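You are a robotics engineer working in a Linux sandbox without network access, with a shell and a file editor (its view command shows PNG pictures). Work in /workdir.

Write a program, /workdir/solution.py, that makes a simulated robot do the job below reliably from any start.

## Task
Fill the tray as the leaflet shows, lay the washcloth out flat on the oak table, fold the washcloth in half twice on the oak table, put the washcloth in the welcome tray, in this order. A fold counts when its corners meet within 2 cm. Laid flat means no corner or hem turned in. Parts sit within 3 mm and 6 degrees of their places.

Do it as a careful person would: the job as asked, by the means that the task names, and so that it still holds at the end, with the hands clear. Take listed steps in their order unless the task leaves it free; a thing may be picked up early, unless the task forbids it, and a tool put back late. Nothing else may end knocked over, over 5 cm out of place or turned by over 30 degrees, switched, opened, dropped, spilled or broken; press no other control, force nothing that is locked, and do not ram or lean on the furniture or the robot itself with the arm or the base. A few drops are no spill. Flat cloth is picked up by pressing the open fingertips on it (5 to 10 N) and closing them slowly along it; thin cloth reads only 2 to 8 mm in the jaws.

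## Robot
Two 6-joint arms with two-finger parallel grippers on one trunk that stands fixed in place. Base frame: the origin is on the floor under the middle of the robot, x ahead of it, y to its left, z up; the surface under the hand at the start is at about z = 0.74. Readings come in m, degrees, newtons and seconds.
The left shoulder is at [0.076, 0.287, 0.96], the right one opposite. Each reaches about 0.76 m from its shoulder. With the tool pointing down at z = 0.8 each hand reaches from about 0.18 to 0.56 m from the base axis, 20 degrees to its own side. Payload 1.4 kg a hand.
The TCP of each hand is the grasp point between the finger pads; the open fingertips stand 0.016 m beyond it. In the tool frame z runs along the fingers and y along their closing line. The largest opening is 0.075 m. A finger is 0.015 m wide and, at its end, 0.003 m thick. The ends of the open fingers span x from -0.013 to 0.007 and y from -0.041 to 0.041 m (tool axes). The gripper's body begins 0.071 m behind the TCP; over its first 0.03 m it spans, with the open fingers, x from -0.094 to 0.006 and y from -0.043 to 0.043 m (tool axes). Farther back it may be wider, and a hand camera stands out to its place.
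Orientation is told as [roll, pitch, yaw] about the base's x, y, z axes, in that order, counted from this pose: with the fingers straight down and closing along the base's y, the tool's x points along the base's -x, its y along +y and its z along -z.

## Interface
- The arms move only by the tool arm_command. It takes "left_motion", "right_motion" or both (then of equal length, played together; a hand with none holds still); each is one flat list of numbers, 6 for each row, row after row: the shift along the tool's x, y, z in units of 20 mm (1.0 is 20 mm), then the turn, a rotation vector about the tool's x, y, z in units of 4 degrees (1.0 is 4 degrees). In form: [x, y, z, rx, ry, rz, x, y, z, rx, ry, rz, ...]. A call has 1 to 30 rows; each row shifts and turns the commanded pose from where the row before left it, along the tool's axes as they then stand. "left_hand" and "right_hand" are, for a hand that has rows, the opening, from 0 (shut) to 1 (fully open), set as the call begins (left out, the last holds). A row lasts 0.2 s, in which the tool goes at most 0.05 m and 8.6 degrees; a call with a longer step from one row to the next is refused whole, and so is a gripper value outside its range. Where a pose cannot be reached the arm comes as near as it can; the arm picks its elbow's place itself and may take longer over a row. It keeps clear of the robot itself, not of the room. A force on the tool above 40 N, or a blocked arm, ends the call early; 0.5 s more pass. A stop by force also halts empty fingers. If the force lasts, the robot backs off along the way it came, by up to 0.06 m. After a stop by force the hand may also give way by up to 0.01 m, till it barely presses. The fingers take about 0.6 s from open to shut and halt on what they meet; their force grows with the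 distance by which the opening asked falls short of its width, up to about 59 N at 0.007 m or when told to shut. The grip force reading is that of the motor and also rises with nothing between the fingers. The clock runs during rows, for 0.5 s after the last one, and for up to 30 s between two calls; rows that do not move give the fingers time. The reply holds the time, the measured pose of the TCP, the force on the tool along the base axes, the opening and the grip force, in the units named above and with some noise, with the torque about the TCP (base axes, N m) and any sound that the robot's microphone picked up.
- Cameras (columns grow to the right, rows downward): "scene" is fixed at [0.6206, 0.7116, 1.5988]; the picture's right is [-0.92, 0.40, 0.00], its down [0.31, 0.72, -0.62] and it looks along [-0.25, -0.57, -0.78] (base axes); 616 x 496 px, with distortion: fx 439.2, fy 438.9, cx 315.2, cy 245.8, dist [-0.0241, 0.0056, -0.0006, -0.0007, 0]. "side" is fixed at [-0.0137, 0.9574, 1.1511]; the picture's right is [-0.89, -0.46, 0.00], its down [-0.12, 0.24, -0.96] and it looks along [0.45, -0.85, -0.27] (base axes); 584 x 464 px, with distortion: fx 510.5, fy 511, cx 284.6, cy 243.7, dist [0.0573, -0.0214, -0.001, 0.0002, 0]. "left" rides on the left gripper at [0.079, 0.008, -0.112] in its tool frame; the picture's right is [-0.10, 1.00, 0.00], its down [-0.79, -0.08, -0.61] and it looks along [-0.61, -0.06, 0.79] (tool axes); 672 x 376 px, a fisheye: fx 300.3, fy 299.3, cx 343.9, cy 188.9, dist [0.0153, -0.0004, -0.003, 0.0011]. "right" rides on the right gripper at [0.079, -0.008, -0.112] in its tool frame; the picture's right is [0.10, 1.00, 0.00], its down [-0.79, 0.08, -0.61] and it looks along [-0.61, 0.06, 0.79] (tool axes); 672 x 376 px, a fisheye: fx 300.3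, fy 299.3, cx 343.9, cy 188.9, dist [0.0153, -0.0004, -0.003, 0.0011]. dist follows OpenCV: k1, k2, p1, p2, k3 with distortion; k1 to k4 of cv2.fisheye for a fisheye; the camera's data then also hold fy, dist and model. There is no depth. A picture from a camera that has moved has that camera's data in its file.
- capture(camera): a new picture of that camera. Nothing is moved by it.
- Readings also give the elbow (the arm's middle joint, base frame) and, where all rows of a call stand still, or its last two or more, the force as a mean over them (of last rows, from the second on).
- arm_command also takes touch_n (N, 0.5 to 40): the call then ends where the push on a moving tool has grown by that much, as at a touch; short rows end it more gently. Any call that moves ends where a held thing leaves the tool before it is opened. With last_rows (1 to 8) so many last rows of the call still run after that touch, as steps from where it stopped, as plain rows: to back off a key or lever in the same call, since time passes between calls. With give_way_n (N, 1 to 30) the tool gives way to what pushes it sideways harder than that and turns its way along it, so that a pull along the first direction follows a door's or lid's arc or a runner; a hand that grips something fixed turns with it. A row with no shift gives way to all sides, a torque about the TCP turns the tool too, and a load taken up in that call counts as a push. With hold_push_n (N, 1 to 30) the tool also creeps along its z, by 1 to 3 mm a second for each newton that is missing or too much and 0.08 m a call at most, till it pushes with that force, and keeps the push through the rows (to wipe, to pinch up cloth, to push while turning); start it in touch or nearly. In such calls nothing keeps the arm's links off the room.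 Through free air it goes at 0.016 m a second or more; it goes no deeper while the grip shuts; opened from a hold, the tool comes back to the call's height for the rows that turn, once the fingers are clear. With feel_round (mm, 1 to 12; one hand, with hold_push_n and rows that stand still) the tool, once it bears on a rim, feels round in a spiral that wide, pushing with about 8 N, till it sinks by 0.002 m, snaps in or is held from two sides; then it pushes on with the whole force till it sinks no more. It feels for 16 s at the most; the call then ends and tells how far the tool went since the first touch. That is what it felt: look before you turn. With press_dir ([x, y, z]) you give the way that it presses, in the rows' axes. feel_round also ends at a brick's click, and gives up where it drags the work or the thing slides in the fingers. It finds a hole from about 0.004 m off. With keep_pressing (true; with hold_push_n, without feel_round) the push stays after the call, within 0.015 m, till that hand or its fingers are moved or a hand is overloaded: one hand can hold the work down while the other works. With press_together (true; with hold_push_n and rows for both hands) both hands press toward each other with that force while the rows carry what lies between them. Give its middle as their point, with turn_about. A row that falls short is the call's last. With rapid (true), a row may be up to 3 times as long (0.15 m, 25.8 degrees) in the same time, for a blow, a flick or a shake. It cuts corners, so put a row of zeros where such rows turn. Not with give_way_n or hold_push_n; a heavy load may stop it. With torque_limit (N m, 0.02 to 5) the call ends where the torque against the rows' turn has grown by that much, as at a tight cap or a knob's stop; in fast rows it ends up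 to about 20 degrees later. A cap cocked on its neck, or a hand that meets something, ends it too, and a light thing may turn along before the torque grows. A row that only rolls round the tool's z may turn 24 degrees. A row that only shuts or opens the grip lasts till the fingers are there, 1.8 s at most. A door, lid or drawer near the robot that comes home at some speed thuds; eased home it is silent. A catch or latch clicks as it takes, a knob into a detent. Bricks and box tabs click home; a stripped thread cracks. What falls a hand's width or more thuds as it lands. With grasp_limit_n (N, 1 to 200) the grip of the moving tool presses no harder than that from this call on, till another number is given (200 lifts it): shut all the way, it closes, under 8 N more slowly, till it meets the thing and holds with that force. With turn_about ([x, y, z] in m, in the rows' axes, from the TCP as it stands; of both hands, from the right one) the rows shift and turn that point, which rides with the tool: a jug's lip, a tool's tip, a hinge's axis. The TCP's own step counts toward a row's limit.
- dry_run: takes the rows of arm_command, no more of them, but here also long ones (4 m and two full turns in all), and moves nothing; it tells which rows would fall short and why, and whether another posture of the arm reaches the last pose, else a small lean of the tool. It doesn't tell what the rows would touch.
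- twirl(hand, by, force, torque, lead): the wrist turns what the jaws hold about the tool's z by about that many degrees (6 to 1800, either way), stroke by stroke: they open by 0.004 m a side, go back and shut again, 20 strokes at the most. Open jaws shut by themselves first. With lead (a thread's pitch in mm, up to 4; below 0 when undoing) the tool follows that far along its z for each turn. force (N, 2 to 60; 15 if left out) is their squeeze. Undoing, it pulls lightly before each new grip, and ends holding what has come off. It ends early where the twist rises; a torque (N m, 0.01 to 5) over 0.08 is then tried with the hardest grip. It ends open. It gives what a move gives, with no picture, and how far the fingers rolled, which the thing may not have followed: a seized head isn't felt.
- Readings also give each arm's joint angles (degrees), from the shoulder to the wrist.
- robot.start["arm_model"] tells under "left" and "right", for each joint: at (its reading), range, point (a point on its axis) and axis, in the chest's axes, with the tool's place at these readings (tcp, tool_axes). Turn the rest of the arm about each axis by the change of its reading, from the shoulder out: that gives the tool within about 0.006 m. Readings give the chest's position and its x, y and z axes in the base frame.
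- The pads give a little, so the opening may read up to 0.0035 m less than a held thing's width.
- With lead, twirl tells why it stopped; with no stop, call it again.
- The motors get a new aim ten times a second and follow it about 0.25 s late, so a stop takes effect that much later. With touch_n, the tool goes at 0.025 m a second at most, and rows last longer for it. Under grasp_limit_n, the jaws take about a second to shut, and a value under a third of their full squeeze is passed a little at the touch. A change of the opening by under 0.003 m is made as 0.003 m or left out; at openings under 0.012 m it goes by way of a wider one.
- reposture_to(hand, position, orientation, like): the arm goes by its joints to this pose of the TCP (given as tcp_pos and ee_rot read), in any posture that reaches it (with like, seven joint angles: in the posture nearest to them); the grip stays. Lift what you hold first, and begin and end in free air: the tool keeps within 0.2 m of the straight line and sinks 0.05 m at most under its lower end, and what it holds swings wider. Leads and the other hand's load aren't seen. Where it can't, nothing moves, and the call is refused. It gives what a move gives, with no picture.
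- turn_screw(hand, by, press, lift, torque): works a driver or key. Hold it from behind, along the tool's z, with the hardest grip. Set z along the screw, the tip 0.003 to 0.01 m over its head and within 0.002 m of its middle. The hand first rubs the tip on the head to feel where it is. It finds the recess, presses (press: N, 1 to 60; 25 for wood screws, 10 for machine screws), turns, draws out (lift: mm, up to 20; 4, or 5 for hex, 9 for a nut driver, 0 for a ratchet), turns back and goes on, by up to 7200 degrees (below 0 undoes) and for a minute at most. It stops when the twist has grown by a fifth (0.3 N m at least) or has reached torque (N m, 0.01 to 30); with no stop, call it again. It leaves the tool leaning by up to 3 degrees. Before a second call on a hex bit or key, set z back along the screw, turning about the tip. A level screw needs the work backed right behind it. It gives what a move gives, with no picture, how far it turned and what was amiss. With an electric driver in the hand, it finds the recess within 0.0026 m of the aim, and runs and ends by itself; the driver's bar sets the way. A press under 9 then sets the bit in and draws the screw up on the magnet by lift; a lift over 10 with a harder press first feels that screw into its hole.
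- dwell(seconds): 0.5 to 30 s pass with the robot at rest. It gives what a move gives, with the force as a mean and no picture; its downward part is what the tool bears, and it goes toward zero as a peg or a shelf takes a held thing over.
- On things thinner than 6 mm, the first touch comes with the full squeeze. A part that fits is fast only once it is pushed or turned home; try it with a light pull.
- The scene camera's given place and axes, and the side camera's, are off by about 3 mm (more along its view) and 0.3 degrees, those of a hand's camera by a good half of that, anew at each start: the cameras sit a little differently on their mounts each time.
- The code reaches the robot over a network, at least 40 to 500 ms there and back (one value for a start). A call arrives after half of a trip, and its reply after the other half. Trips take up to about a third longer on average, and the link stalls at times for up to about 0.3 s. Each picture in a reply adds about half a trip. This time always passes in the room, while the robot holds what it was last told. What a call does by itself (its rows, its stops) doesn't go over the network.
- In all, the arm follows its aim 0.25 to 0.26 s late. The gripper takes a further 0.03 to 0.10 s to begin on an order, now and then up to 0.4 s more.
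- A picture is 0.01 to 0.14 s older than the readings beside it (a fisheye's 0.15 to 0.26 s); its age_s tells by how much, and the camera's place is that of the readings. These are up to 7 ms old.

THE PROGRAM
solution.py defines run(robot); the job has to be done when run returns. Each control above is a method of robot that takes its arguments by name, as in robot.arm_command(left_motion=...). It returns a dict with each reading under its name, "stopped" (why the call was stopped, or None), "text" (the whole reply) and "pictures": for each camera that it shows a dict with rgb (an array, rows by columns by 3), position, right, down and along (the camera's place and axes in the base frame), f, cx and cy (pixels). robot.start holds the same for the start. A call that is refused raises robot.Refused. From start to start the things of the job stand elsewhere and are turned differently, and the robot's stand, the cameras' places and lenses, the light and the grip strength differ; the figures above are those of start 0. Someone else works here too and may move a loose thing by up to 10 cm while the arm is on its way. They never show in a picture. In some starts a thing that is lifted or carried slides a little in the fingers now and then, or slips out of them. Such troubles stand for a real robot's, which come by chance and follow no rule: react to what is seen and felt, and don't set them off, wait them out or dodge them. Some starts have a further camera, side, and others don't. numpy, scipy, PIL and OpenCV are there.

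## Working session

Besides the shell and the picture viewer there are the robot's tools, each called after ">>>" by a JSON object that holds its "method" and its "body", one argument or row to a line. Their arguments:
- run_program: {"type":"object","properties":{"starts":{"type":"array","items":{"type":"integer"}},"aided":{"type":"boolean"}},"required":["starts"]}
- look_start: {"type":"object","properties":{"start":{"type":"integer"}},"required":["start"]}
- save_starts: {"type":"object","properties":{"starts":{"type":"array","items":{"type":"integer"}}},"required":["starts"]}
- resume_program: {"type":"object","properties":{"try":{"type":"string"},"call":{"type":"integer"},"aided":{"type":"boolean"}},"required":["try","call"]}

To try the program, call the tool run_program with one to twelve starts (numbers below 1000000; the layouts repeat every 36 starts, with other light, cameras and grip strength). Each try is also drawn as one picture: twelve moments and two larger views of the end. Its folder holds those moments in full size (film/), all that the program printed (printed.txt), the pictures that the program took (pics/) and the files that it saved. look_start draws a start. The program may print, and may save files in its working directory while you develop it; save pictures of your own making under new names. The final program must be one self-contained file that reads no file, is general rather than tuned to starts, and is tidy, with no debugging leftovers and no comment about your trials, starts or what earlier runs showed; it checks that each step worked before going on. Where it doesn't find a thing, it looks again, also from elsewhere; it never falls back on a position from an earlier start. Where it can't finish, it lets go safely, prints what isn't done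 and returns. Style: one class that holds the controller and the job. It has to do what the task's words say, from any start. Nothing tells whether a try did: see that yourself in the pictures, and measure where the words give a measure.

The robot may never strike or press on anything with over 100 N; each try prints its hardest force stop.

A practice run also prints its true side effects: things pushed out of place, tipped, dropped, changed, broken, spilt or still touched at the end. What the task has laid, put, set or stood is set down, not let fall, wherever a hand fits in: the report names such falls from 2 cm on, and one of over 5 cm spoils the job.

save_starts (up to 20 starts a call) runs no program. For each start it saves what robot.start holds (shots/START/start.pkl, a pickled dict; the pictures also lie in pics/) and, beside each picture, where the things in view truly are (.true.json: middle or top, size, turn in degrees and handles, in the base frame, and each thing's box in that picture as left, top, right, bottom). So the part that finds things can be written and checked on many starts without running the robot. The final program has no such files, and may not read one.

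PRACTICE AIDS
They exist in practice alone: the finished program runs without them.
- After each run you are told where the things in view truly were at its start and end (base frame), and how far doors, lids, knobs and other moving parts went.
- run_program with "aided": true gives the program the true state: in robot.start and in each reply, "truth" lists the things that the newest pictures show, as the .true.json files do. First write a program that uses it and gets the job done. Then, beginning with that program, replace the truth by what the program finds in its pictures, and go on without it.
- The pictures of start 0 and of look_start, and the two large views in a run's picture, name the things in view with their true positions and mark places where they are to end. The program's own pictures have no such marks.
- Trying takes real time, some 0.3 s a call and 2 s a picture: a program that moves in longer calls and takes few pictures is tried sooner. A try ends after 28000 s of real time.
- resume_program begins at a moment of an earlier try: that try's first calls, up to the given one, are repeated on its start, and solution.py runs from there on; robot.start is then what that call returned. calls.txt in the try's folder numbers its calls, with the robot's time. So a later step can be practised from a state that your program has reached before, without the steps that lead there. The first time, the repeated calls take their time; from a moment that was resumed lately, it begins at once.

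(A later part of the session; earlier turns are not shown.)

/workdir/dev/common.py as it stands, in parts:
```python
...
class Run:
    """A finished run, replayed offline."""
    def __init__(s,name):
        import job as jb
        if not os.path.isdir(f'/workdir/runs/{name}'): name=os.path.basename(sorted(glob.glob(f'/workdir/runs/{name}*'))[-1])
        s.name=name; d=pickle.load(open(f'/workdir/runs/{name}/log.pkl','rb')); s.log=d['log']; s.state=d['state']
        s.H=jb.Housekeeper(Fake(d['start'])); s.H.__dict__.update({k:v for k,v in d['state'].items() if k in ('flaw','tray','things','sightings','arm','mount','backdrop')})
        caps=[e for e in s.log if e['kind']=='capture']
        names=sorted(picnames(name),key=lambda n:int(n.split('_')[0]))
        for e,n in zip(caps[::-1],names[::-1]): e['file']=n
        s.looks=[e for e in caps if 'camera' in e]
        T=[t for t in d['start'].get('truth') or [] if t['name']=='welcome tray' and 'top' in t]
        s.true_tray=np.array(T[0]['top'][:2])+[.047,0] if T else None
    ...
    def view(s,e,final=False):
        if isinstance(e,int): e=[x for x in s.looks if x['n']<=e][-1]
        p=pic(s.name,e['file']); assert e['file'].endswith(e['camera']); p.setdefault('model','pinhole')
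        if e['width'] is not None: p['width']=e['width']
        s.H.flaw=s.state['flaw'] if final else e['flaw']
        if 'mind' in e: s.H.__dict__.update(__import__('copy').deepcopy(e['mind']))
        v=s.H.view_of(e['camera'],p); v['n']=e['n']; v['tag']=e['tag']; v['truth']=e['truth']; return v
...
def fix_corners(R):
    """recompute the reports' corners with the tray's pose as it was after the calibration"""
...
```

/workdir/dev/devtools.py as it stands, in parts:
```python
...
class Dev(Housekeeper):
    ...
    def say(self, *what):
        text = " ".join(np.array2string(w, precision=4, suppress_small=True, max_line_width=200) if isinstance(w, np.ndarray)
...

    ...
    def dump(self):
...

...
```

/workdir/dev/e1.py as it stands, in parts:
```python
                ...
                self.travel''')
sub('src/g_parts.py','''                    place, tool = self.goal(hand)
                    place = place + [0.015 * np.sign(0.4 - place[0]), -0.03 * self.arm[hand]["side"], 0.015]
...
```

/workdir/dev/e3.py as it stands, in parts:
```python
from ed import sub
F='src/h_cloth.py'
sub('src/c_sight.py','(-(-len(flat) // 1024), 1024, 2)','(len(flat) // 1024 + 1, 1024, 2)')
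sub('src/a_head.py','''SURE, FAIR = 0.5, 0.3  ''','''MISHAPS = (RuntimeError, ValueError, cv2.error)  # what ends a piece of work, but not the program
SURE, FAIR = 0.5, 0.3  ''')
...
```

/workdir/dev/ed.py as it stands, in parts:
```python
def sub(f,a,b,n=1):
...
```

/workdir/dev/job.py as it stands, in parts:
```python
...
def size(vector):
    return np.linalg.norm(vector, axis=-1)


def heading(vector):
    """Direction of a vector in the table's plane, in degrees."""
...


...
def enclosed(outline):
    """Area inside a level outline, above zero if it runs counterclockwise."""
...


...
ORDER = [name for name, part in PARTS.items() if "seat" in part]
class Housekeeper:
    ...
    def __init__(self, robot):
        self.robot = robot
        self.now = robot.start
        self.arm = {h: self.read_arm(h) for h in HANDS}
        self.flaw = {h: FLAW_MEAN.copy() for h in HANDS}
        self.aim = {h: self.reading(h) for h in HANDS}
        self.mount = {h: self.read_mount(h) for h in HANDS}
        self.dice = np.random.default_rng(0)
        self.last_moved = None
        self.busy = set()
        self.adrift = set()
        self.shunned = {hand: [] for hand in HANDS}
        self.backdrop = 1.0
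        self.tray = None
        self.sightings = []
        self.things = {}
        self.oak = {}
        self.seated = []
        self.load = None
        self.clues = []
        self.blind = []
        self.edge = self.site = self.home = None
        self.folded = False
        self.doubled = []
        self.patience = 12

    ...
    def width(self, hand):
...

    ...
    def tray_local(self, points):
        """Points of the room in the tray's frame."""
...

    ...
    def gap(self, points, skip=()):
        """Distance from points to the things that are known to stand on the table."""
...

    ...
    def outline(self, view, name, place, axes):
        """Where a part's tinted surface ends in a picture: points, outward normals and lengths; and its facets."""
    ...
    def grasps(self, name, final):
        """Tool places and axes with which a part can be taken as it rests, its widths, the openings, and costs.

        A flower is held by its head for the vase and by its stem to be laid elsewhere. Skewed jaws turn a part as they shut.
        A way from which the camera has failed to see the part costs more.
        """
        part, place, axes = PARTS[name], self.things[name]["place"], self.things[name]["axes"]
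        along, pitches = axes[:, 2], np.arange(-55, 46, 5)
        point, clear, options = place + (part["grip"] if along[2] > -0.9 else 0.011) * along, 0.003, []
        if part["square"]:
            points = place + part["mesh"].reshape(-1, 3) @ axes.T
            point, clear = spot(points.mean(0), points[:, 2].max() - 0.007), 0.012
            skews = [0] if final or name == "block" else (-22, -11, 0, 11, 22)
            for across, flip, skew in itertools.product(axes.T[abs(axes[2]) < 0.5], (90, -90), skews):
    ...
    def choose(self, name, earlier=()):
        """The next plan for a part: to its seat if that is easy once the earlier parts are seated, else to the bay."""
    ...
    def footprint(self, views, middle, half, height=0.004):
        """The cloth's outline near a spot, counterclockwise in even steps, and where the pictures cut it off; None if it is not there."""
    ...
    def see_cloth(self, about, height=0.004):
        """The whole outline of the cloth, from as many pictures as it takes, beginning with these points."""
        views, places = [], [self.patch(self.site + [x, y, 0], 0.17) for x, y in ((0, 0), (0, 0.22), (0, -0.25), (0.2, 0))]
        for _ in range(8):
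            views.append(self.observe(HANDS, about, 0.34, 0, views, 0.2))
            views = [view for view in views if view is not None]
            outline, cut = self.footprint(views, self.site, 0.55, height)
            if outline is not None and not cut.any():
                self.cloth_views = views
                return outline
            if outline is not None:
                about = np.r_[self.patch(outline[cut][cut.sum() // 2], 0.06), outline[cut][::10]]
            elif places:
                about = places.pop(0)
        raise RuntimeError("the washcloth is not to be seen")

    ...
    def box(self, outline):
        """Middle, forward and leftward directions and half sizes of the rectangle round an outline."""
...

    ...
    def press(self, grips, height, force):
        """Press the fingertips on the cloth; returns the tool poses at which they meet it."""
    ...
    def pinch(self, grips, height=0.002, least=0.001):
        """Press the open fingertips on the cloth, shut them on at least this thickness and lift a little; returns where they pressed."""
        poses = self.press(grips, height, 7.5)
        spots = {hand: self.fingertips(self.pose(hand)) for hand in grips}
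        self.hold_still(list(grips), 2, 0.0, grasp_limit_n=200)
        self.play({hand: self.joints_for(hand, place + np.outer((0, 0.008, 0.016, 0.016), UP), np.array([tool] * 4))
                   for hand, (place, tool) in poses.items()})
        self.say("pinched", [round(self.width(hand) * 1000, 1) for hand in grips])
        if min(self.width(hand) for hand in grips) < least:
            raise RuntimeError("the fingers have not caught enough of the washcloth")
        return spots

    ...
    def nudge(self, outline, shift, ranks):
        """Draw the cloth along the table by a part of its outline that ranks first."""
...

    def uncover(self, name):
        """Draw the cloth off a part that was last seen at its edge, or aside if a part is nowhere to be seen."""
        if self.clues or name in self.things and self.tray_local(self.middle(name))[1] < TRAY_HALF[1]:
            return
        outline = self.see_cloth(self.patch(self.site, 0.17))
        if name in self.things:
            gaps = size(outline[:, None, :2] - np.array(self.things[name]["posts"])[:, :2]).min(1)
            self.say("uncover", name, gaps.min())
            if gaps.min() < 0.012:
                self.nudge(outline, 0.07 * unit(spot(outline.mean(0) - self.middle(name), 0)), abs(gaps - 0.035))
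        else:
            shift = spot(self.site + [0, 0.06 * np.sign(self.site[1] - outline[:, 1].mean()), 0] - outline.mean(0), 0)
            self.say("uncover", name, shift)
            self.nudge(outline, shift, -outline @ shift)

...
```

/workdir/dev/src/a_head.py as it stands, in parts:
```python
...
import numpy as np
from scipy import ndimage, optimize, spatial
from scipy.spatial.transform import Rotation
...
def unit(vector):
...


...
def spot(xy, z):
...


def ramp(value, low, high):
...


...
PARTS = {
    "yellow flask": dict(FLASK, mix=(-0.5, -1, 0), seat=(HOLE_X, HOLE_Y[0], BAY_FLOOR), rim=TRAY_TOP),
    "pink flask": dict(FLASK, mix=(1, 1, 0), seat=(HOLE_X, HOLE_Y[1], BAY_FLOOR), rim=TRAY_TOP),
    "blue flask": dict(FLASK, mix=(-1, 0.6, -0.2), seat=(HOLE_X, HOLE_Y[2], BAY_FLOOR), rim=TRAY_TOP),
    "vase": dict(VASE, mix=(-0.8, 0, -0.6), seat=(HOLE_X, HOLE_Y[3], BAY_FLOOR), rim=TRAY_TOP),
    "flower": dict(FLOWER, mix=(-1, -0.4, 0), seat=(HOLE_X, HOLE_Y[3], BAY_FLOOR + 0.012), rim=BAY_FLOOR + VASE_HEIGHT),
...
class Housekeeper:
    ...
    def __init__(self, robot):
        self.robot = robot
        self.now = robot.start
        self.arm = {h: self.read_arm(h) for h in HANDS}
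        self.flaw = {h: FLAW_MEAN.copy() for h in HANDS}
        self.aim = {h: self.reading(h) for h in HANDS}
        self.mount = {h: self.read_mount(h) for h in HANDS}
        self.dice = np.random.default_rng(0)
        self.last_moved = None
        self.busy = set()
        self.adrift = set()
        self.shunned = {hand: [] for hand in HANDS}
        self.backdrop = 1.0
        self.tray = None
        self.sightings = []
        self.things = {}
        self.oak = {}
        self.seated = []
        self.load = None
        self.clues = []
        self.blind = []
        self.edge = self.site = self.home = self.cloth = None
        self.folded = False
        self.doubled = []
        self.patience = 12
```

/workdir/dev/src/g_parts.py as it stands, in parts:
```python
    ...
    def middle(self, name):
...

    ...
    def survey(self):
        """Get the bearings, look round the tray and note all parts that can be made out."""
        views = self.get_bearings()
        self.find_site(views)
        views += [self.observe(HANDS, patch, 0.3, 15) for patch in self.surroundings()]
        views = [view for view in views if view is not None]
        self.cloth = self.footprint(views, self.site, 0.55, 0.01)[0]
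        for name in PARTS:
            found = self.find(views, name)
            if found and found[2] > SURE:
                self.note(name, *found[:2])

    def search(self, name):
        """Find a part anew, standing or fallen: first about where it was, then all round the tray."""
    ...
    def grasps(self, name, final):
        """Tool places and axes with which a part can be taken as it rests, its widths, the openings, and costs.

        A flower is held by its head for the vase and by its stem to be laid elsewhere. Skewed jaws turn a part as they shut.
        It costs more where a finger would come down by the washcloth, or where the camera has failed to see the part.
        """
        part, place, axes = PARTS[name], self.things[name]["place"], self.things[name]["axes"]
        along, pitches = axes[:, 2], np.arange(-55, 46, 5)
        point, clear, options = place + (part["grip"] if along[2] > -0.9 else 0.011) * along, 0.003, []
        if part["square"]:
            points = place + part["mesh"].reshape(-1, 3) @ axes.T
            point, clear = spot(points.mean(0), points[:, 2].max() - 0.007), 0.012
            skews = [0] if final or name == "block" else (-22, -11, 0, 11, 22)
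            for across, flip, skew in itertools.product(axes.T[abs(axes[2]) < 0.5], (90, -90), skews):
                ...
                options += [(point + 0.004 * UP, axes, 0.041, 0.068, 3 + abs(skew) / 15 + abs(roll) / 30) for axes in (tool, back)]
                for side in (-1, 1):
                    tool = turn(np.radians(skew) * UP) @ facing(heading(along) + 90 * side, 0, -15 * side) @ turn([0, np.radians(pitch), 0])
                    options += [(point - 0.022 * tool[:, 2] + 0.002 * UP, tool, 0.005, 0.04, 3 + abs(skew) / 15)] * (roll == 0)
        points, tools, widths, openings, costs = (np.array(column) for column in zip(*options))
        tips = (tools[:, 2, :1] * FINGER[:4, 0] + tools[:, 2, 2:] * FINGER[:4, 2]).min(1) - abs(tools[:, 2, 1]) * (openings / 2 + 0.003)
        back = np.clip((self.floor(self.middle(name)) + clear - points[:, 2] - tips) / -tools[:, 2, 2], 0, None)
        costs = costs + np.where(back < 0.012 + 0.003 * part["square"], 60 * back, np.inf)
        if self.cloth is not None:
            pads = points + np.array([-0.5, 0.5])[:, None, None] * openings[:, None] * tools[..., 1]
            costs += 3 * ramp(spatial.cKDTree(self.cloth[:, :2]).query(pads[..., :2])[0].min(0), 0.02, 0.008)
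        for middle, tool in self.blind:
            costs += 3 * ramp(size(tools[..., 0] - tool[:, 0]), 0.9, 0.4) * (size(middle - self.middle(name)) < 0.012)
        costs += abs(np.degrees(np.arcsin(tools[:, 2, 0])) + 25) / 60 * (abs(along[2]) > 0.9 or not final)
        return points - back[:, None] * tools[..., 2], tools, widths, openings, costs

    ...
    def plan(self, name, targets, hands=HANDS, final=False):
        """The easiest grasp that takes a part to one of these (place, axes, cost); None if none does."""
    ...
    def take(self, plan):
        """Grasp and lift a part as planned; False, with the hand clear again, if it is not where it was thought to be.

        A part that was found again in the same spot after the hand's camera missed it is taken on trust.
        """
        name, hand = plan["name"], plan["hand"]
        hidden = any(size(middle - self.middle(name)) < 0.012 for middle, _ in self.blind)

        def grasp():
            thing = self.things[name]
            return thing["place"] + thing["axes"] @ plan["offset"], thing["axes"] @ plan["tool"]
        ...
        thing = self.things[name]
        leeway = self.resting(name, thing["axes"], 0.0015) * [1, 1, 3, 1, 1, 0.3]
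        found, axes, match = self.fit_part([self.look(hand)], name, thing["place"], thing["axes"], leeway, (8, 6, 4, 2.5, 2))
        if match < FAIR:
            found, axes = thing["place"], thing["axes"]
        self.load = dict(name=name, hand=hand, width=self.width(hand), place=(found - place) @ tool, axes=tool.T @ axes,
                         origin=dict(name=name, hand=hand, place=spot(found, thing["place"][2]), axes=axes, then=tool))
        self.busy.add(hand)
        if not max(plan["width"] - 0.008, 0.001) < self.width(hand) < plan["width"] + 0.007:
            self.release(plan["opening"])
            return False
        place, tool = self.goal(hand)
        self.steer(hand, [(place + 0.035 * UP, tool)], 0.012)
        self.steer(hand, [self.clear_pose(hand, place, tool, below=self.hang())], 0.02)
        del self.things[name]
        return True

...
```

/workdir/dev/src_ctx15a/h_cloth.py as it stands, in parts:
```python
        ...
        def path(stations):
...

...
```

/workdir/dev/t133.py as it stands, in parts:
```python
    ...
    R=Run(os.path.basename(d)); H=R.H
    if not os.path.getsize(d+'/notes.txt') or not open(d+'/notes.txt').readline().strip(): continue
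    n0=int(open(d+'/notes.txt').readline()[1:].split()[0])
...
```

```bash
cd /workdir/dev; python3 - <<'E'
from ed import sub
sub('src/h_cloth.py','''                self.cloth_views = views
                return outline
''','''                self.cloth_views = views
                self.cloth = outline
                return outline
''')
sub('src/h_cloth.py','''        poses = self.press(grips, height, 7.5)
''','''        poses, self.cloth = self.press(grips, height, 7.5), None
''')
E
python3 build.py >/dev/null; cat > t135.py <<'E'
from common import *
import job as jb, sys, time
from job import *
runs={}
for d in sorted(glob.glob('/workdir/runs/0[3-9]*_start*')):
    n=os.path.basename(d)
    if not os.path.exists(d+'/notes.txt') or not os.path.exists(d+'/log.pkl'): continue
    l=open(d+'/notes.txt').readline()
    if not l.startswith('[') or 'missing' not in open(d+'/notes.txt').read(2000) and ' plan ' not in l and 'search' not in l: continue
    if '_' in n.split('start')[1]: continue
    if int(l[1:].split()[0])>60: continue
    runs[int(n.split('start')[1])%36]=n
for lay in sorted(runs)[int(sys.argv[1])::2]:
    n=runs[lay]
    try:
        R=Run(n); H=R.H
        n0=int(open(f'/workdir/runs/{n}/notes.txt').readline()[1:].split()[0])
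        vs=[R.view(e,True) for e in R.looks if e['n']<=n0]
        nxt=[e for e in R.looks if e['n']>n0][0]; R.view(nxt)
        H.site=np.array([0.39,max(H.tray[1]+.29,.03),.74]); H.seated=[]; H.blind=[]
        o=H.footprint(vs,H.site,0.55,0.01)[0]
    except Exception as ex: print(lay,n,'ERR',repr(ex)); continue
    if o is None: print(lay,n,'no cloth'); continue
    out=[]
    for name in ORDER:
        if name in H.things:
            posts=np.array(H.things[name]['posts']); g=(size(o[:,None,:2]-posts[:,:2])-posts[:,2]).min()
            if g<0.03:
                r=[]
                for c in (None,o):
                    H.cloth=c; t=time.time(); p=H.choose(name,ORDER[:ORDER.index(name)])
                    r.append(p and '%s %s %.1f yaw %d (%.0fs)'%(p['final'],p['hand'],p['cost'],heading(-(H.things[name]['axes']@p['tool'])[:,0]),time.time()-t))
                out.append((name,round(g*1000),r))
    print(lay,n,'area %.3f'%enclosed(o),out,flush=True)
E
(timeout 550 python3 t135.py 0 > /tmp/o1.txt 2>&1 &); timeout 550 python3 t135.py 1; sleep 20; cat /tmp/o1.txt
```

```text
1 073_start361 area 0.027 []
3 065_start3 area 0.030 []
5 073_start365 area 0.032 []
7 073_start367 area 0.020 []
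9 073_start369 area 0.020 []
11 065_start11 area 0.021 []
13 073_start373 area 0.029 [('vase', -6, ['True right 0.6 yaw 39 (1s)', 'True right 2.0 yaw 39 (1s)'])]
15 073_start375 area 0.029 []
17 060_start17 area 0.033 []
19 060_start19 area 0.021 []
21 065_start21 area 0.022 []
23 065_start23 area 0.027 []
25 065_start25 area 0.030 []
27 048_start27 area 0.025 []
29 065_start29 area 0.026 []
31 060_start31 area 0.014 []
33 060_start33 area 0.020 []
35 048_start35 area 0.032 []
0 049_start0 area 0.031 []
2 065_start2 area 0.027 [('pink flask', 2, ['True right 0.5 yaw 59 (1s)', 'True right 0.6 yaw 49 (1s)'])]
4 073_start364 area 0.029 []
6 073_start366 area 0.022 []
8 065_start8 area 0.029 []
10 065_start10 area 0.030 []
12 049_start12 area 0.029 []
14 073_start374 area 0.020 []
16 049_start16 area 0.021 []
18 065_start18 area 0.031 [('vase', 28, ['True right 0.6 yaw 40 (0s)', 'True right 0.6 yaw 40 (0s)'])]
20 073_start380 area 0.031 [('vase', 10, ['True right 0.7 yaw 40 (0s)', 'True right 0.7 yaw 20 (0s)'])]
22 060_start22 area 0.019 []
24 060_start24 area 0.022 []
26 060_start26 area 0.025 [('vase', 4, ['True right 0.6 yaw 29 (0s)', 'False left 2.1 yaw -80 (5s)'])]
28 048_start28 area 0.029 []
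30 065_start30 area 0.028 []
32 073_start392 area 0.028 []
34 065_start34 area 0.021 []
```

```bash
cd /workdir; python3 - <<'E'
import glob,re,collections
W=collections.defaultdict(list)
for f in sorted(glob.glob('runs/0[4-9]*_start*/notes.txt')):
    name=None; first=False
    for l in open(f):
        m=re.search(r'\] plan (.*?) (True|False)',l)
        if m: name=m.group(1); first=True
        m=re.search(r'load \d.* w ([\d.]+)',l)
        if m and name and first: W[name.split()[-1]].append((float(m.group(1)),f[5:17])); first=False
for k,v in W.items():
    c=collections.Counter(round(w*2)/2 for w,_ in v); print(k,sorted(c.items()))
    if k in('flask','vase'): print('   ',[x for x in v if x[0]>29.6])
E
```

```text
flower [(5.0, 44), (5.5, 39), (37.0, 1), (37.5, 1), (38.0, 2), (38.5, 8), (39.0, 25), (39.5, 48), (40.0, 32), (40.5, 10), (41.0, 1)]
flask [(27.5, 1), (28.0, 6), (28.5, 230)]
    []
vase [(27.5, 4), (28.0, 22), (28.5, 39), (29.0, 35), (31.0, 2)]
    [(30.8, '049_start13/'), (31.1, '073_start373')]
soap [(31.0, 22), (50.5, 1), (51.0, 86), (51.5, 2)]
```

```bash
cd /workdir/dev; python3 - <<'E'
from ed import sub
sub('src/h_cloth.py','''                self.cloth = outline
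''','')
sub('src/h_cloth.py','''        poses, self.cloth = self.press(grips, height, 7.5), None
''','''        poses = self.press(grips, height, 7.5)
''')
sub('src/g_parts.py','''        if self.cloth is not None:
            pads = points + np.array([-0.5, 0.5])[:, None, None] * openings[:, None] * tools[..., 1]
            costs += 3 * ramp(spatial.cKDTree(self.cloth[:, :2]).query(pads[..., :2])[0].min(0), 0.02, 0.008)
''','')
sub('src/g_parts.py','''        It costs more where a finger would come down by the washcloth, or where the camera has failed to see the part.
''','''        A way from which the camera has failed to see the part costs more.
''')
sub('src/g_parts.py','''        self.cloth = self.footprint(views, self.site, 0.55, 0.01)[0]
''','')
sub('src/a_head.py','from scipy import ndimage, optimize, spatial','from scipy import ndimage, optimize')
sub('src/a_head.py','self.edge = self.site = self.home = self.cloth = None','self.edge = self.site = self.home = None')
sub('src/g_parts.py','''        if not max(plan["width"] - 0.008, 0.001) < self.width(hand) < plan["width"] + 0.007:
''','''        spare = 0.007 if name == "flower" or PARTS[name]["square"] else 0.0002
        if not max(plan["width"] - 0.008, 0.001) < self.width(hand) < plan["width"] + spare:
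''')
sub('src/g_parts.py','''        """Grasp and lift a part as planned; False, with the hand clear again, if it is not where it was thought to be.
''','''        """Grasp and lift a part as planned; False, with the hand clear again, if it is not there or the jaws catch more than it.
''')
sub('src/h_cloth.py','''            gaps = size(outline[:, None, :2] - np.array(self.things[name]["posts"])[:, :2]).min(1)
            self.say("uncover", name, gaps.min())
            if gaps.min() < 0.012:
                self.nudge(outline, 0.07 * unit(spot(outline.mean(0) - self.middle(name), 0)), abs(gaps - 0.035))
''','''            gaps = self.gap(outline, self.things.keys() - {name})
            self.say("uncover", name, gaps.min())
            if gaps.min() < 0.006:
                self.nudge(outline, 0.07 * unit(spot(outline.mean(0) - self.middle(name), 0)), abs(gaps - 0.028))
''')
E
python3 build.py >/dev/null; cat > t136.py <<'E'
from common import *
import job as jb, sys, time
from job import *
for run,n,name in (('073_start374',70,'flower'),('073_start374',502,'flower'),('073_start374',39,'soap'),('073_start374',228,'vase'),('073_start373',46,'flower')):
    R=Run(run); H=R.H; R.view(n); t=time.time()
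    p=H.choose(name,ORDER[:ORDER.index(name)])
    print(run,name,p['final'],p['hand'],'%.1f'%p['cost'],H.tray_local(p['place']),'%d'%heading(p['axes'][:,2 if name!='soap' else 0]),'%.1fs'%(time.time()-t))
E
python3 t136.py
```

```text
073_start374 flower False left 2.9 [-0.116  0.075  0.008] -50 5.2s
073_start374 flower False right 2.7 [-0.118  0.074  0.008] -45 5.8s
073_start374 soap False right 3.1 [-0.045 -0.045  0.006] -67 5.7s
073_start374 vase False left 4.4 [-0.09  -0.155  0.   ] 149 2.5s
073_start373 flower False left 3.0 [-0.096 -0.011  0.008] -83 3.8s
```

```bash
cd /workdir/dev; cat t102.py; echo; cat t103.py; python3 t102.py 073,065 2>&1 | cut -c1-200; cat devtools.py | grep -n "def report" -A32
```

```text
import sys
from common import *
import job as jb
rows={'left':[],'right':[]}
print('per hand: lag short(xyz) lag over(xyz) | w | over tip-F (x y z) | final N-tip (x y) | N-F (x y) | F moved x | lean')
for d in sorted(sum([glob.glob(f'/workdir/runs/{a}_*') for a in sys.argv[1].split(',')],[])):
    R=Run(os.path.basename(d)); H=R.H; L=R.log; fix_corners(R)
    reps=[e for e in L if 'report' in e]
    for k,e in enumerate(reps):
        if e['tag']=='fold1' and e['report']=='short' and k+2<len(reps) and reps[k+1]['report']=='over':
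            P=reps[k-1]['corners']; o=np.argsort(P[:,0]); o=np.r_[o[:2][np.argsort(-P[o[:2],1])],o[2:][np.argsort(-P[o[2:],1])]]
            O,E=reps[k+1]['corners'][o],reps[k+2]['corners'][o]; H.flaw=e['flaw']; line=f"{R.name[2:3]}_{R.name[9:]:<2}"
            for i,h in enumerate(jb.HANDS):
                r=[]
                for n in (e['n'],reps[k+1]['n']):
                    x=[x for x in L if x['n']<n and 'pose' in x][-1]
                    g=H.true_pose(h,H.solve(h,*x['aim'][h])); t=H.fingertips(x['pose'][h])
                    r+=list((H.fingertips(g)-t)*1000)
                r+=[x['reply'][h+'_gripper_width']*1000,*((t-O[2+i])*1000),*((E[i]-t)[:2]*1000),*((E[i]-E[2+i])[:2]*1000),(E[2+i]-O[2+i])[0]*1000,np.degrees(np.arcsin(x['pose'][h][1][0,2]))]
                rows[h].append(r); line+=' || '+' '.join('%3.0f'%x for x in r[3:6])+' %.1f '%r[6]+' '.join('%3.0f'%x for x in r[7:])
            print(line)
for h in rows:
    A=np.array(rows[h]); print(h,A.mean(0).round(1),'\n',A.std(0).round(1),(A[:,3:6]-A[:,:3]).std(0)); print(np.corrcoef(A.T)[[10,12,13]].round(1))

import sys
from common import *
import job as jb
rows={'left':[],'right':[]}
print('per hand: pressed tip-N (x,y,z) Fz roll| shut dx | F slide | Dflap | w | held N-tip(x,y,z) | over N-tip (x,z) | final N-tip x')
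for d in sorted(sum([glob.glob(f'/workdir/runs/{a}_*') for a in sys.argv[1].split(',')],[])):
    R=Run(os.path.basename(d)); H=R.H; L=R.log; fix_corners(R)
    reps=[e for e in L if 'report' in e]
    def at(n,h):
        e=[e for e in L if e['n']<n and 'pose' in e][-1]; p,Rr=e['pose'][h]; return p+.016*Rr[:,2],Rr,e['reply'][h+'_gripper_width'],e['reply'][h+'_ft_force']
    for k,e in enumerate(reps):
        if e['tag']=='fold1' and e['report']=='short' and k+2<len(reps) and reps[k+1]['report']=='over':
            P=reps[k-1]['corners']; o=np.argsort(P[:,0]); o=np.r_[o[:2][np.argsort(-P[o[:2],1])],o[2:][np.argsort(-P[o[2:],1])]]
            F=reps[k-2]['corners'][o]; P=P[o]; n=reps[k-1]['n']
            O,E=reps[k+1]['corners'][o],reps[k+2]['corners'][o]; H.flaw=e['flaw']; line=f"{R.name[2:3]}_{R.name[9:]:<2}"
            for i,h in enumerate(jb.HANDS):
                t0,R0,_,f=at(n-2,h); t1=at(n-1,h)[0]; t2,_,w,_=at(n,h); t3=at(reps[k+1]['n'],h)[0]
                y=R0[:,1]*np.sign(R0[0,1])
                r=[*((t0-F[i])*1000),f[2],np.degrees(np.arcsin(y[2])),(t1-t0)[0]*1000,(P[2+i]-F[2+i])[0]*1000,297-(P[2+i]-t2)[0]*1000,w*1000,*((P[i]-t2)*1000),*((O[i]-t3)[::2]*1000),(E[i]-t3)[0]*1000]
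                rows[h].append(r); line+=' || '+' '.join('%3.0f'%x for x in r[:8])+' %.1f '%r[8]+' '.join('%3.0f'%x for x in r[9:])
            print(line)
for h in rows:
    A=np.array(rows[h]); print(h,A.mean(0).round(1),'\n',A.std(0).round(1)); print(np.corrcoef(A.T)[-1].round(1))
per hand: lag short(xyz) lag over(xyz) | w | over tip-F (x y z) | final N-tip (x y) | N-F (x y) | F moved x | lean
5_10 ||  -1   2  -0 4.9 -35 -14  17  40  18   6   3  -1 -15 ||   0  -3  -1 4.6 -36  19  18  36 -12  -1   7   0 -10
5_11 ||  -2   4  -0 2.9 -32 -12  11  26  15  -6   3   0 -15 ||   4  -2   2 3.6 -33  23  13  36 -19   2   4   1  -6
5_18 ||  -5  -8   1 4.8 -35  -9  13  34  11  -0   2  -1 -17 ||  -0  -4  -2 5.1 -36  16  15  34 -11  -2   5   0  -1
5_18 ||  -4  -8   2 4.4 -33  -1  15  32   2  -1   1   0 -14 ||  -1  -4   2 5.0 -33  21  14  33 -17  -0   4   0 -10
5_18 ||  -7  -7   0 3.3 -38  -6  13  36  10  -0   3  -2 -17 ||  -3  -9  -0 5.1 -32  21  16  39 -12   7   9   0 -10
5_18 ||  -5  -7   1 4.6 -35  -7  17  36   7   1   0   0 -15 ||  -1  -5   2 4.5 -36  19  14  28 -17  -8   2   0  -6
5_18 ||  -3   3  -3 3.6 -33 -13  19  33  15  -0   2   0 -17 ||  -0  -3  -1 4.8 -32  22  19  36 -16   4   6   0 -13
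5_2  ||  -1   5  -3 4.7 -34 -21  15  38  23   4   2   0 -16 ||   3  -4   0 3.6 -35  23  14  39 -14   4   9   0  -6
5_21 ||  -4   1  -4 3.5 -37  -4  17  33   6  -4   2   0 -14 ||   1  -3  -3 5.2 -28  25  18  34 -21   6   4   0  -8
5_23 ||   2   5  -1 5.0 -32 -10  16  30  17  -2   7   0 -15 ||   2  -1   2 4.5 -31  22  13  35 -16   4   6   0  -6
5_25 ||   1   3  -1 5.0 -32 -10  15  31  14  -1   4   0 -15 ||   2  -4  -4 5.0 -30  26  18  38 -20   8   6   0  -9
5_29 ||  -2   1   3 5.1 -29 -10  15  27  14  -2   4   0 -15 ||   0  -5  -3 4.8 -29  21  17  29 -17   0   4   0  -1
5_3  ||  -2   1   0 3.7 -36  -7  17  28  13  -8   6   0 -13 ||   3  -2  -1 3.9 -33  21  14  36 -15   2   6   0  -6
5_30 ||   1  -0   1 4.9 -41  -3  16  34   9  -7   6   0  -5 ||   1  -1   4 3.7 -30  24  13  33 -21   2   3   1 -11
5_34 ||   1   5  -1 4.8 -31  -8  18  31  16  -0   8   0 -17 ||   2  -1  -2 3.4 -34  23  16  47 -12  13  10   0  -1
5_8  ||   0   3   1 4.6 -28  -9  16  23  17  -6   8   1 -15 ||   3  -4  -2 3.5 -27  25  17  30 -16   3   9   0  -9
3_361 ||  -1   5  -0 3.5 -35 -14  16  35  17   0   3   0 -14 ||   2  -2  -3 4.8 -43  21  18  34 -17  -9   4   0 -10
3_364 ||  -3   5   0 3.6 -27 -11  12  26  13  -1   2   0 -19 ||   4  -2  -1 3.2 -33  26  17  40 -13   7  13   0   9
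3_365 ||   4   3  -2 3.5 -37  -9  16  29  14  -8   5   0  -6 ||  -1  -3  -4 3.5 -29  26  18  28 -18  -1   8   0 -14
3_366 ||   0   3  -3 3.7 -37  -9  16  30  18  -7   9   0 -17 ||   2  -3  -5 4.6 -35  20  18  36 -13   1   7   0  -0
3_367 ||  -0   4  -3 4.5 -33 -12  16  28  17  -5   5   0 -17 ||   2   0   0 5.1 -29  23  18  34 -14   5   9   0  -5
3_369 ||  -2   5  -5 3.4 -40  -9  16  62  10  23  -0  -1 -17 ||   6  -7  -3 4.6 -37  28  17  52 -19  15   9   0  -4
3_373 ||   2   4   3 4.8 -30  -8  11  25  15  -7   7   2 -14 ||   2  -1   1 4.8 -29  23  11  28 -16  -1   8   0  -6
3_375 ||   0  -1  -1 4.2 -21 -12  12  23  11   2  -1   0 -13 ||   1  -1  -3 4.8 -31  22  18  32  -9   1  13   0 -10
3_380 ||   1   3  -3 3.4 -30  -1  18  27  10  -3   9   0 -10 ||  -2  -4  -2 4.6 -16  32  20  30 -24  14   9   0 -15
3_392 ||  -1   6  -3 2.6 -28  -8  13  24  14  -4   6   0 -15 ||   3  -3   2 4.8 -27  26  16  38 -15  11  11   0   4
left [ -1.8   1.2  -0.9  -1.1   1.5  -0.9   4.1 -33.   -9.2  15.2  31.6  13.4  -1.4   4.1  -0.1 -14.5] 
 [2.2 4.  1.6 2.5 4.2 2.  0.7 4.4 4.2 2.2 7.7 4.3 6.1 2.8 0.7 3.1] [1.354 1.047 1.543]
[[-0.3 -0.1 -0.1 -0.3 -0.1 -0.4 -0.  -0.7 -0.1  0.3  1.  -0.1  0.8 -0.4 -0.5 -0.2]
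 [-0.2 -0.  -0.1 -0.2 -0.  -0.3  0.  -0.2 -0.3  0.1  0.8 -0.1  1.  -0.6 -0.5 -0.4]
 [ 0.4  0.5  0.1  0.6  0.4  0.   0.1  0.   0.3  0.2 -0.4  0.4 -0.6  1.   0.4  0.2]]
right [ -0.1  -2.9  -1.6   1.3  -3.1  -0.9   4.4 -31.7  23.   16.1  35.1 -16.    3.4   7.1   0.1  -6.2] 
 [2.2 1.7 1.6 2.  1.9 2.2 0.6 4.8 3.2 2.2 5.4 3.4 5.8 2.9 0.3 5.5] [1.771 1.085 2.166]
[[ 0.3 -0.1 -0.   0.5 -0.2 -0.1 -0.1 -0.4  0.2  0.   1.   0.2  0.6  0.3 -0.   0.4]
 [ 0.5  0.1  0.2  0.3 -0.2 -0.  -0.1  0.5  0.7  0.2  0.6 -0.2  1.   0.5 -0.1  0.2]
 [ 0.5  0.3  0.1  0.2  0.1 -0.2 -0.2  0.2  0.4  0.3  0.3  0.5  0.5  1.  -0.4  0.3]]
164:    def report(self, what, outline=None, *more):
165-        C = self.corners()
166-        if outline is not None:
167-            self.spy.log[-1].update(outline=outline, cloth_views=[v["n"] for v in self.cloth_views])
168-        self.spy.log[-1].update(report=what, corners=C)
169-        self.say(what, *more, "open", self.spy.truth["washcloth"]["lies_open"], "area", "" if outline is None else enclosed(outline) / CLOTH ** 2,
170-                 ((C - [0, 0, TABLE]) * 1000).round().astype(int).tolist())
171-
172-    def state(self, hand, what=""):
173-        p, R = self.pose(hand)
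174-        self.say(what, hand, "pos", p, "aim-read", (self.aim[hand][0] - self.reading(hand)[0]) * 1000, "F", np.array(self.now[hand + "_ft_force"]),
175-                 "w", self.width(hand) * 1000, "gf", self.now[hand + "_grip_force"], self.now["stopped"])
176-
177-    def dump(self):
178-        state = {k: v for k, v in self.__dict__.items() if k not in ("robot", "spy", "notes", "now")}
179-        pickle.dump(dict(log=self.spy.log, state=state, start={k: v for k, v in self.spy.start.items()}), open("log.pkl", "wb"))
180-        print("cpu", round(time.process_time()), "MB", __import__("resource").getrusage(0).ru_maxrss // 1024, "t", self.now["t"], "calls", self.spy.calls)
181-
182-    def restore(self, run, call):
183-        old = pickle.load(open(f"/workdir/runs/{run}/log.pkl", "rb"))
184-        self.spy.start = old["start"]
185-        self.spy.truth = {}
186-        for key in ("arm", "mount", "flaw", "tray", "sightings", "first_truth", "oak", "backdrop", "frames"):
187-            if key in old["state"]:
188-                setattr(self, key, old["state"][key])
189-        self.__dict__.update([e for e in old["log"] if e["n"] <= call + 1 and "mind" in e][-1]["mind"] if "oak" in old["state"] else {})
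190-        self.aim = dict([e for e in old["log"] if e["n"] <= call and "aim" in e][-1]["aim"])
191-        self.spy.log = [dict(e, kind="old " + e["kind"]) for e in old["log"] if e["n"] <= call]
192-
193-
194-def run(robot):
195-    if RESUME:
196-        first, now = pickle.load(open(f"/workdir/runs/{RESUME[0]}/log.pkl", "rb"))["start"], robot.start
```

```bash
cd /workdir; for s in 361 365 369; do echo == $s; grep -E "fold1|fold2|stowed|before|pinched|bottom layer|left hem|over |short| in " runs/073_start$s/notes.txt | tail -22 | cut -c1-220; done; cat dev/acts.py
```

```text
== 361
[265 t=440] pinched [6.7, 6.7]
[293 t=505] pinched [6.2]
[312 t=546] pinched [5.8, 4.2]
[375 t=711] pinched [3.7, 5.0]
[376 t=711] pinched open 0.94 area  [[324, 213, 19], [331, -85, 12], [602, -83, 3], [593, 215, 3]]
[381 t=718] bottom layer left [1, 0]
[382 t=718] bottom layer right [1, 1]
[383 t=718] short open 0.52 area  [[465, 216, 33], [469, -81, 28], [519, -87, 3], [514, 211, 3]]
[385 t=721] over open 0.52 area  [[479, 213, 21], [483, -82, 16], [528, -84, 3], [514, 211, 3]]
[393 t=735] fold1 [147.4958 301.7241] 1 open 0.52 area 0.4869 [[514, 214, 20], [519, -80, 16], [528, -84, 3], [514, 211, 3]]
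[400 t=754] pinched [6.6]
[401 t=754] pinched open 0.49 area  [[515, 204, 19], [511, -80, 24], [520, -81, 19], [515, 202, 3]]
[403 t=759] left hem -0.0035 [-1.3843  0.8906  0.4751]
[405 t=761] over open 0.26 area  [[517, 205, 16], [496, 169, 49], [508, 164, 45], [515, 202, 3]]
[413 t=782] fold2 [152.9241 153.3227] 2 open 0.26 area 0.2426 [[518, 205, 9], [505, 219, 21], [515, 204, 25], [515, 202, 3]]
[422 t=797] before [152.91   156.9065] 0.356 4.105 open 0.26 area 0.2508 [[518, 205, 9], [505, 219, 21], [515, 204, 25], [515, 202, 3]]
[429 t=816] pinched [15.8]
[430 t=816] pinched right -25 0.02365 0.3379 open 0.19 area  [[512, 198, 8], [497, 210, 20], [509, 195, 27], [510, 195, 3]]
[432 t=823] in [ 2. -3.  0.] open 0.17 area  [[487, -151, 15], [474, -142, 27], [486, -154, 33], [485, -148, 9]]
[441 t=841] stowed [154.9025 154.6345] 0.001918 11.01 open 0.26 area 0.2465 [[495, -156, 15], [483, -146, 27], [493, -159, 29], [493, -153, 9]]
== 365
[282 t=476] pinched [4.7, 7.0]
[324 t=584] pinched [3.5, 3.5]
[325 t=584] pinched open 0.95 area  [[603, 148, 3], [574, -147, 3], [310, -119, 27], [335, 169, 18]]
[330 t=591] bottom layer left [0, 9]
[331 t=591] bottom layer right [-2, -1]
[332 t=591] short open 0.52 area  [[527, 161, 3], [502, -135, 3], [459, -116, 43], [476, 171, 30]]
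[334 t=594] over open 0.52 area  [[532, 158, 3], [502, -135, 3], [474, -118, 32], [494, 166, 17]]
[343 t=617] fold1 [148.5133 303.7566] 1 open 0.52 area 0.4868 [[532, 158, 3], [502, -135, 3], [501, -127, 16], [524, 163, 16]]
[349 t=629] pinched [5.4]
[350 t=629] pinched open 0.49 area  [[531, 151, 3], [492, -138, 8], [501, -123, 37], [523, 156, 16]]
[352 t=634] left hem -0.0055 [ 0.1102 -0.8077  1.1956]
[354 t=636] over open 0.27 area  [[531, 153, 3], [516, 112, 49], [528, 143, 37], [524, 158, 11]]
[359 t=645] fold2 [151.1858 154.8325] 2 open 0.27 area 0.2499 [[528, 164, 3], [533, 151, 26], [528, 161, 18], [521, 168, 10]]
[366 t=660] before [151.1326 153.3727] 0.3462 -2.04 open 0.27 area 0.2477 [[528, 164, 3], [533, 151, 26], [528, 161, 18], [521, 168, 10]]
[372 t=675] pinched [15.2]
[373 t=675] pinched right -15 0.007958 0.3318 open 0.17 area  [[520, 150, 3], [524, 138, 27], [520, 147, 17], [512, 153, 10]]
[375 t=681] in [ 3. -2.  0.] open 0.16 area  [[503, -188, 9], [515, -200, 34], [507, -190, 25], [496, -189, 19]]
[384 t=694] stowed [156.2971 149.255 ] 0.0009627 5.829 open 0.26 area 0.2468 [[516, -196, 9], [525, -209, 32], [521, -199, 24], [510, -195, 16]]
== 369
[327 t=510] pinched [4.8, 6.4]
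[367 t=603] pinched [5.3, 3.7]
[406 t=699] pinched [3.4, 5.0]
[407 t=699] pinched open 0.92 area  [[502, 218, 8], [502, -78, 3], [224, -76, 11], [241, 209, 5]]
[412 t=706] bottom layer left [-1, -20]
[413 t=706] bottom layer right [0, -13]
[414 t=706] short open 0.48 area  [[504, 218, 8], [498, -78, 3], [441, -66, 20], [454, 217, 23]]
[416 t=709] over open 0.48 area  [[505, 218, 7], [495, -78, 3], [449, -66, 7], [456, 217, 14]]
[425 t=733] fold1 [152.8954 305.4084] 1 open 0.51 area 0.4894 [[504, 219, 3], [495, -78, 3], [511, -69, 10], [527, 218, 13]]
[431 t=750] pinched [6.7]
[432 t=750] pinched open 0.48 area  [[506, 211, 3], [489, -69, 6], [516, -66, 30], [529, 209, 13]]
[434 t=754] left hem -0.0025 [ 1.4396 -1.7456  0.0463]
[436 t=756] over open 0.27 area  [[506, 211, 4], [497, 168, 37], [527, 198, 34], [529, 210, 11]]
[443 t=769] fold2 [151.8559 148.5011] 2 open 0.27 area 0.2396 [[506, 211, 3], [510, 204, 30], [530, 205, 16], [529, 210, 5]]
[451 t=791] before [150.4767 150.9583] 0.3451 -3.879 open 0.27 area 0.2406 [[506, 211, 3], [510, 204, 30], [530, 205, 16], [529, 210, 5]]
[458 t=811] pinched [15.2]
[459 t=811] pinched right -25 0.09179 0.336 open 0.18 area  [[497, 198, 3], [499, 192, 30], [521, 197, 16], [518, 201, 5]]
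[461 t=818] in [ 2.  2. -1.] open 0.16 area  [[372, -144, 9], [380, -149, 36], [398, -141, 21], [392, -138, 11]]
[470 t=831] stowed [153.3208 146.05  ] -0.01003 8.375 open 0.25 area 0.2337 [[377, -145, 9], [388, -151, 35], [404, -144, 20], [398, -140, 11]]
import sys,glob,re,os
for d in sorted(sum([glob.glob(f'/workdir/runs/{a}_*') for a in sys.argv[1].split(',')],[])):
    if not os.path.exists(d+'/notes.txt'): continue
    out=[]; on=False
    for l in open(d+'/notes.txt'):
        w=l.split('] ',1)[-1].split()
        if not w: continue
        if w[0]=='seen': on=True; out.append('%d'%(100*float(w[w.index('area')+1])))
        elif w[0] in('spread',): out.append('S' if w[1]=='-1' else 'R')
        elif w[0] in('tumble','nudge','smooth','uncover'): out.append({'tumble':'T','nudge':'N','smooth':'m','uncover':'U'}[w[0]])
        elif w[0] in('fold1','fold2'): out.append('|F%s>%s'%(w[0][-1],w[w.index('open')-1]))
        elif w[0]=='TROUBLE' and on: out.append('!')
    print(os.path.basename(d).replace('_start',' '),' '.join(out))
```

```bash
cd /workdir/dev; cat > t137.py <<'E'
import sys,re
from common import *
import job as jb
rows=[]
for d in sorted(sum([glob.glob(f'/workdir/runs/{a}_*') for a in sys.argv[1].split(',')],[])):
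    if not os.path.exists(d+'/log.pkl'): continue
    txt=open(d+'/notes.txt').read()
    if 'bottom layer' not in txt: continue
    try: R=Run(os.path.basename(d)); H=R.H; L=R.log; fix_corners(R)
    except Exception as ex: continue
    bl={(int(m[0]),m[1]):eval(m[2]) for m in re.findall(r'\[(\d+) t=\d+\] bottom layer (\w+) (\[.*\])',txt)}
    reps=[e for e in L if 'report' in e and 'corners' in e]
    for k,e in enumerate(reps):
        if e['tag']=='fold1' and e['report']=='short' and k+2<len(reps) and reps[k+1]['report']=='over':
            P=reps[k-1]['corners']; o=np.argsort(P[:,0]); o=np.r_[o[:2][np.argsort(-P[o[:2],1])],o[2:][np.argsort(-P[o[2:],1])]]
            E=reps[k+2]['corners'][o]
            for i,h in enumerate(jb.HANDS):
                b=[v for (n,hh),v in bl.items() if hh==h and abs(n-e['n'])<3]
                if b and None not in b[0]:
                    c=np.clip(sum(b[0])/2,-8,8); err=(E[i]-E[2+i])[0]*1000
                    rows.append((b[0][0],b[0][1],c,err,err-c,i)); 
                    if abs(sum(b[0]))>7 or abs(err)>10: print(R.name,h,b[0],'corr',c,'err %.0f'%err,'raw %.0f'%(err-c))
A=np.array(rows); print(len(A)); 
for i in (0,1):
    B=A[A[:,5]==i]; X=np.c_[B[:,:2],np.ones(len(B))]; w=np.linalg.lstsq(X,B[:,4],rcond=None)[0]; print(i,w,'rest',(B[:,4]-X@w).std(),'raw',B[:,4].std(),'now',B[:,3].mean(),B[:,3].std(), B[:,:2].mean(0),B[:,:2].std(0))
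E
python3 t137.py 05[5-9],06[0-9],07[0-9]
```

```text
060_start17 right [0, -15] corr -7.5 err 16 raw 23
060_start22 left [-1, -10] corr -5.5 err 1 raw 6
060_start23 left [-1, -8] corr -4.5 err 3 raw 7
060_start25 left [0, 11] corr 5.5 err 1 raw -5
060_start29 right [-4, 4] corr 0.0 err 10 raw 10
065_start29 left [0, 15] corr 7.5 err -2 raw -9
065_start29 right [0, 8] corr 4.0 err 0 raw -4
065_start34 left [0, 9] corr 4.5 err -0 raw -5
065_start34 right [0, -2] corr -1.0 err 13 raw 14
065_start8 left [0, 9] corr 4.5 err -6 raw -11
073_start364 left [0, 8] corr 4.0 err -1 raw -5
073_start365 left [0, 9] corr 4.5 err -8 raw -13
073_start369 left [-1, -20] corr -8.0 err 23 raw 31
073_start369 right [0, -13] corr -6.5 err 15 raw 22
073_start373 left [0, 10] corr 5.0 err -7 raw -12
073_start375 left [-1, 12] corr 5.5 err 2 raw -4
073_start380 left [0, 10] corr 5.0 err -3 raw -8
073_start380 right [0, 6] corr 3.0 err 14 raw 11
073_start392 left [1, 11] corr 6.0 err -4 raw -10
073_start392 right [-2, 4] corr 1.0 err 11 raw 10
80
0 [-2.158 -0.907 -0.142] rest 3.63167261733281 raw 7.571574195252273 now -1.3236323904974991 5.191434678212631 [0.075 2.75 ] [0.959 6.763]
1 [-2.272 -1.064  2.825] rest 4.830298250809895 raw 6.858252458985976 now 3.3346424263275125 5.612593508733523 [-0.55   0.825] [1.094 4.347]
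```

```bash
cd /workdir/dev; cat > t138.py <<'E'
import sys,re
from common import *
import job as jb
from job import *
F1=[];F2=[]
for d in sorted(sum([glob.glob(f'/workdir/runs/{a}_*') for a in sys.argv[1].split(',')],[])):
    if not os.path.exists(d+'/log.pkl'): continue
    if 'bottom layer' not in open(d+'/notes.txt').read(): continue
    try: R=Run(os.path.basename(d)); H=R.H; L=R.log; fix_corners(R)
    except Exception as ex: continue
    reps=[e for e in L if 'report' in e and 'corners' in e and not e['kind'].startswith('old')]
    o=None
    for k,e in enumerate(reps):
        if e['tag']=='fold1' and e['report']=='short' and k+2<len(reps) and reps[k+1]['report']=='over':
            P=reps[k-1]['corners']; o=np.argsort(P[:,0]); o=np.r_[o[:2][np.argsort(-P[o[:2],1])],o[2:][np.argsort(-P[o[2:],1])]]
        if o is None or 'outline' not in e: continue
        C=e['corners'][o]*1000; ol=e['outline']; middle,ahead,left,_,length=H.box(ol)
        dep=[np.ptp(ol[s*(ol-middle)@left>length-.045]@ahead)*1000 for s in (1,-1)]
        if e['report']=='fold1' and 280<length*2000<330: F1.append((R.name,*dep,length*2000,(C[0]-C[2])@ahead,(C[1]-C[3])@ahead,(C[0]-C[2])@left,(C[1]-C[3])@left))
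        if e['report']=='fold2' and length*2000<175:
            D=np.array([[(c-C[2])@ahead,(c-C[2])@left] for c in C[[0,1,3]]]); sp=size(C[:,None,:2]-C[None,:,:2]).max()
            F2.append((R.name,*dep,length*2000,*D.ravel(),sp))
pickle.dump((F1,F2),open('/tmp/f12.pkl','wb'))
print('fold1: depthL depthR length | missL missR (x) | y')
rows=sorted([(r[1+i],r[4+i],r[0]) for r in F1 for i in (0,1)])
print(' '.join('%.0f:%+.0f'%r[:2] for r in rows))
print('fold2: depthL depthR length | NL | NR | FR | spread')
for r in sorted(F2,key=lambda r:r[-1]): print(r[0][:3],r[0][9:].ljust(4),' '.join('%4.0f'%x for x in r[1:]))
A=np.array([r[1:] for r in F2 if r[-1]<30]); print(A.mean(0).round(1),A.std(0).round(1))
E
python3 t138.py 05[5-9],06[0-9],07[0-9]
```

```text
fold1: depthL depthR length | missL missR (x) | y
142:-2 142:-5 143:-7 143:+3 143:+2 143:+3 143:-1 144:-8 144:-1 144:+0 144:-6 144:-4 144:-1 144:+1 144:-5 144:-4 144:+1 145:+10 145:-8 145:+0 145:-7 145:-7 145:+4 145:-1 145:+3 145:-2 145:+1 145:+6 145:-7 146:+6 146:+2 146:-1 146:+0 146:-6 146:-2 146:+2 146:-4 146:-2 146:+1 146:-2 146:+2 146:-8 146:+4 146:+1 147:+5 147:+0 147:+0 147:-1 147:-0 147:+4 147:+2 147:-5 147:+1 147:+15 147:+7 147:-2 147:-9 148:-7 148:+2 148:+6 148:-1 148:+11 148:+0 148:+8 148:+4 148:-2 148:-2 149:+5 149:-2 149:+4 149:+8 150:+14 150:-2 150:-1 150:+16 150:+7 151:+11 152:+5 152:+3 153:+23 288:+5 290:-289 290:+1 293:-296
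fold2: depthL depthR length | NL | NR | FR | spread
073 364   148  152  150    2    2    4    2   -3   -4    9
065 25    149  150  150    1    3    5    3   -2   -4   10
065 21    144  148  150   -1    3    0    6   -1   -4   10
073 392   146  148  150   -3    6    3    6   -6    1   10
059 16    150  146  150   -0    5   -3    2   -5   -6   12
060 22    152  150  153    2    7   10    4    9   -3   12
065 2     146  152  152    7    2   -2    3    0   -8   13
060 24    151  151  152   -3    3    2    1    1   -9   13
059 0     146  147  153    5    3    3    7   -2   -5   13
073 367   144  148  151   -2    6   -1    2   -3   -7   13
060 33    143  150  148   -1    2   -4    0   -3  -11   13
065 3     150  149  155   -5    7   -9   10   -9   -2   13
065 23    145  148  152    1    7   -2    5   -1   -7   14
060 25    154  152  153    3    7    4    3    5   -7   14
065 18    148  147  153    1    3   -5    4   -9   -7   14
059 16    150  152  154    1    5   -3    7    0   -7   14
060 31    146  150  152    2    3    1    1   -2  -11   15
065 10    149  151  154    6    3   -2    6    2   -8   15
073 380   149  152  149   -6    8   -4    2  -15   -4   15
065 11    144  146  150   -5    3   -4    2   -6  -12   15
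060 19    147  149  149    4    4   -3    7   -4   -8   15
065 29    142  141  149    2    5   -1    0   -3  -10   16
060 26    148  149  154   -2    2   -8    8    0   -6   16
065 8     149  148  154   -4    9    1    7    3   -6   16
065 30    146  148  157   -3    3   -3   11    0   -5   16
073 373   148  150  156   -1    7   -6   15   -2   -0   16
073 375   156  149  155    3   -2  -11    6   -6   -9   16
059 0     154  150  151    1   -0  -12    9   -8   -7   16
073 366   148  149  157   -5    7   -1   10   -0   -7   17
060 17    150  153  149    0    3    1   -0  -14   -9   18
065 34    148  146  154    2    7   -2    8  -13   -6   19
073 361   149  153  153    3    3   -9   18    0    2   20
073 365   151  150  155   -7    4    0   -3    5  -13   21
060 29    158  148  154   -2    3  -17    8  -21   -5   22
073 369   152  147  149   23    1   24   -4    4   -7   25
065 18    149  158  159    1   -0  -14   20  -15    2   26
065 18    148  151  161    4    2   -4   27    2   15   28
065 18    145  149  169    2   -5   -7   30   -8   -2   37
[148.5 149.4 152.6   0.6   3.9  -1.9   6.1  -3.2  -5.5  15.7] [3.4 2.7 3.  5.  2.5 7.  6.2 6.3 4.9 4.1]
```

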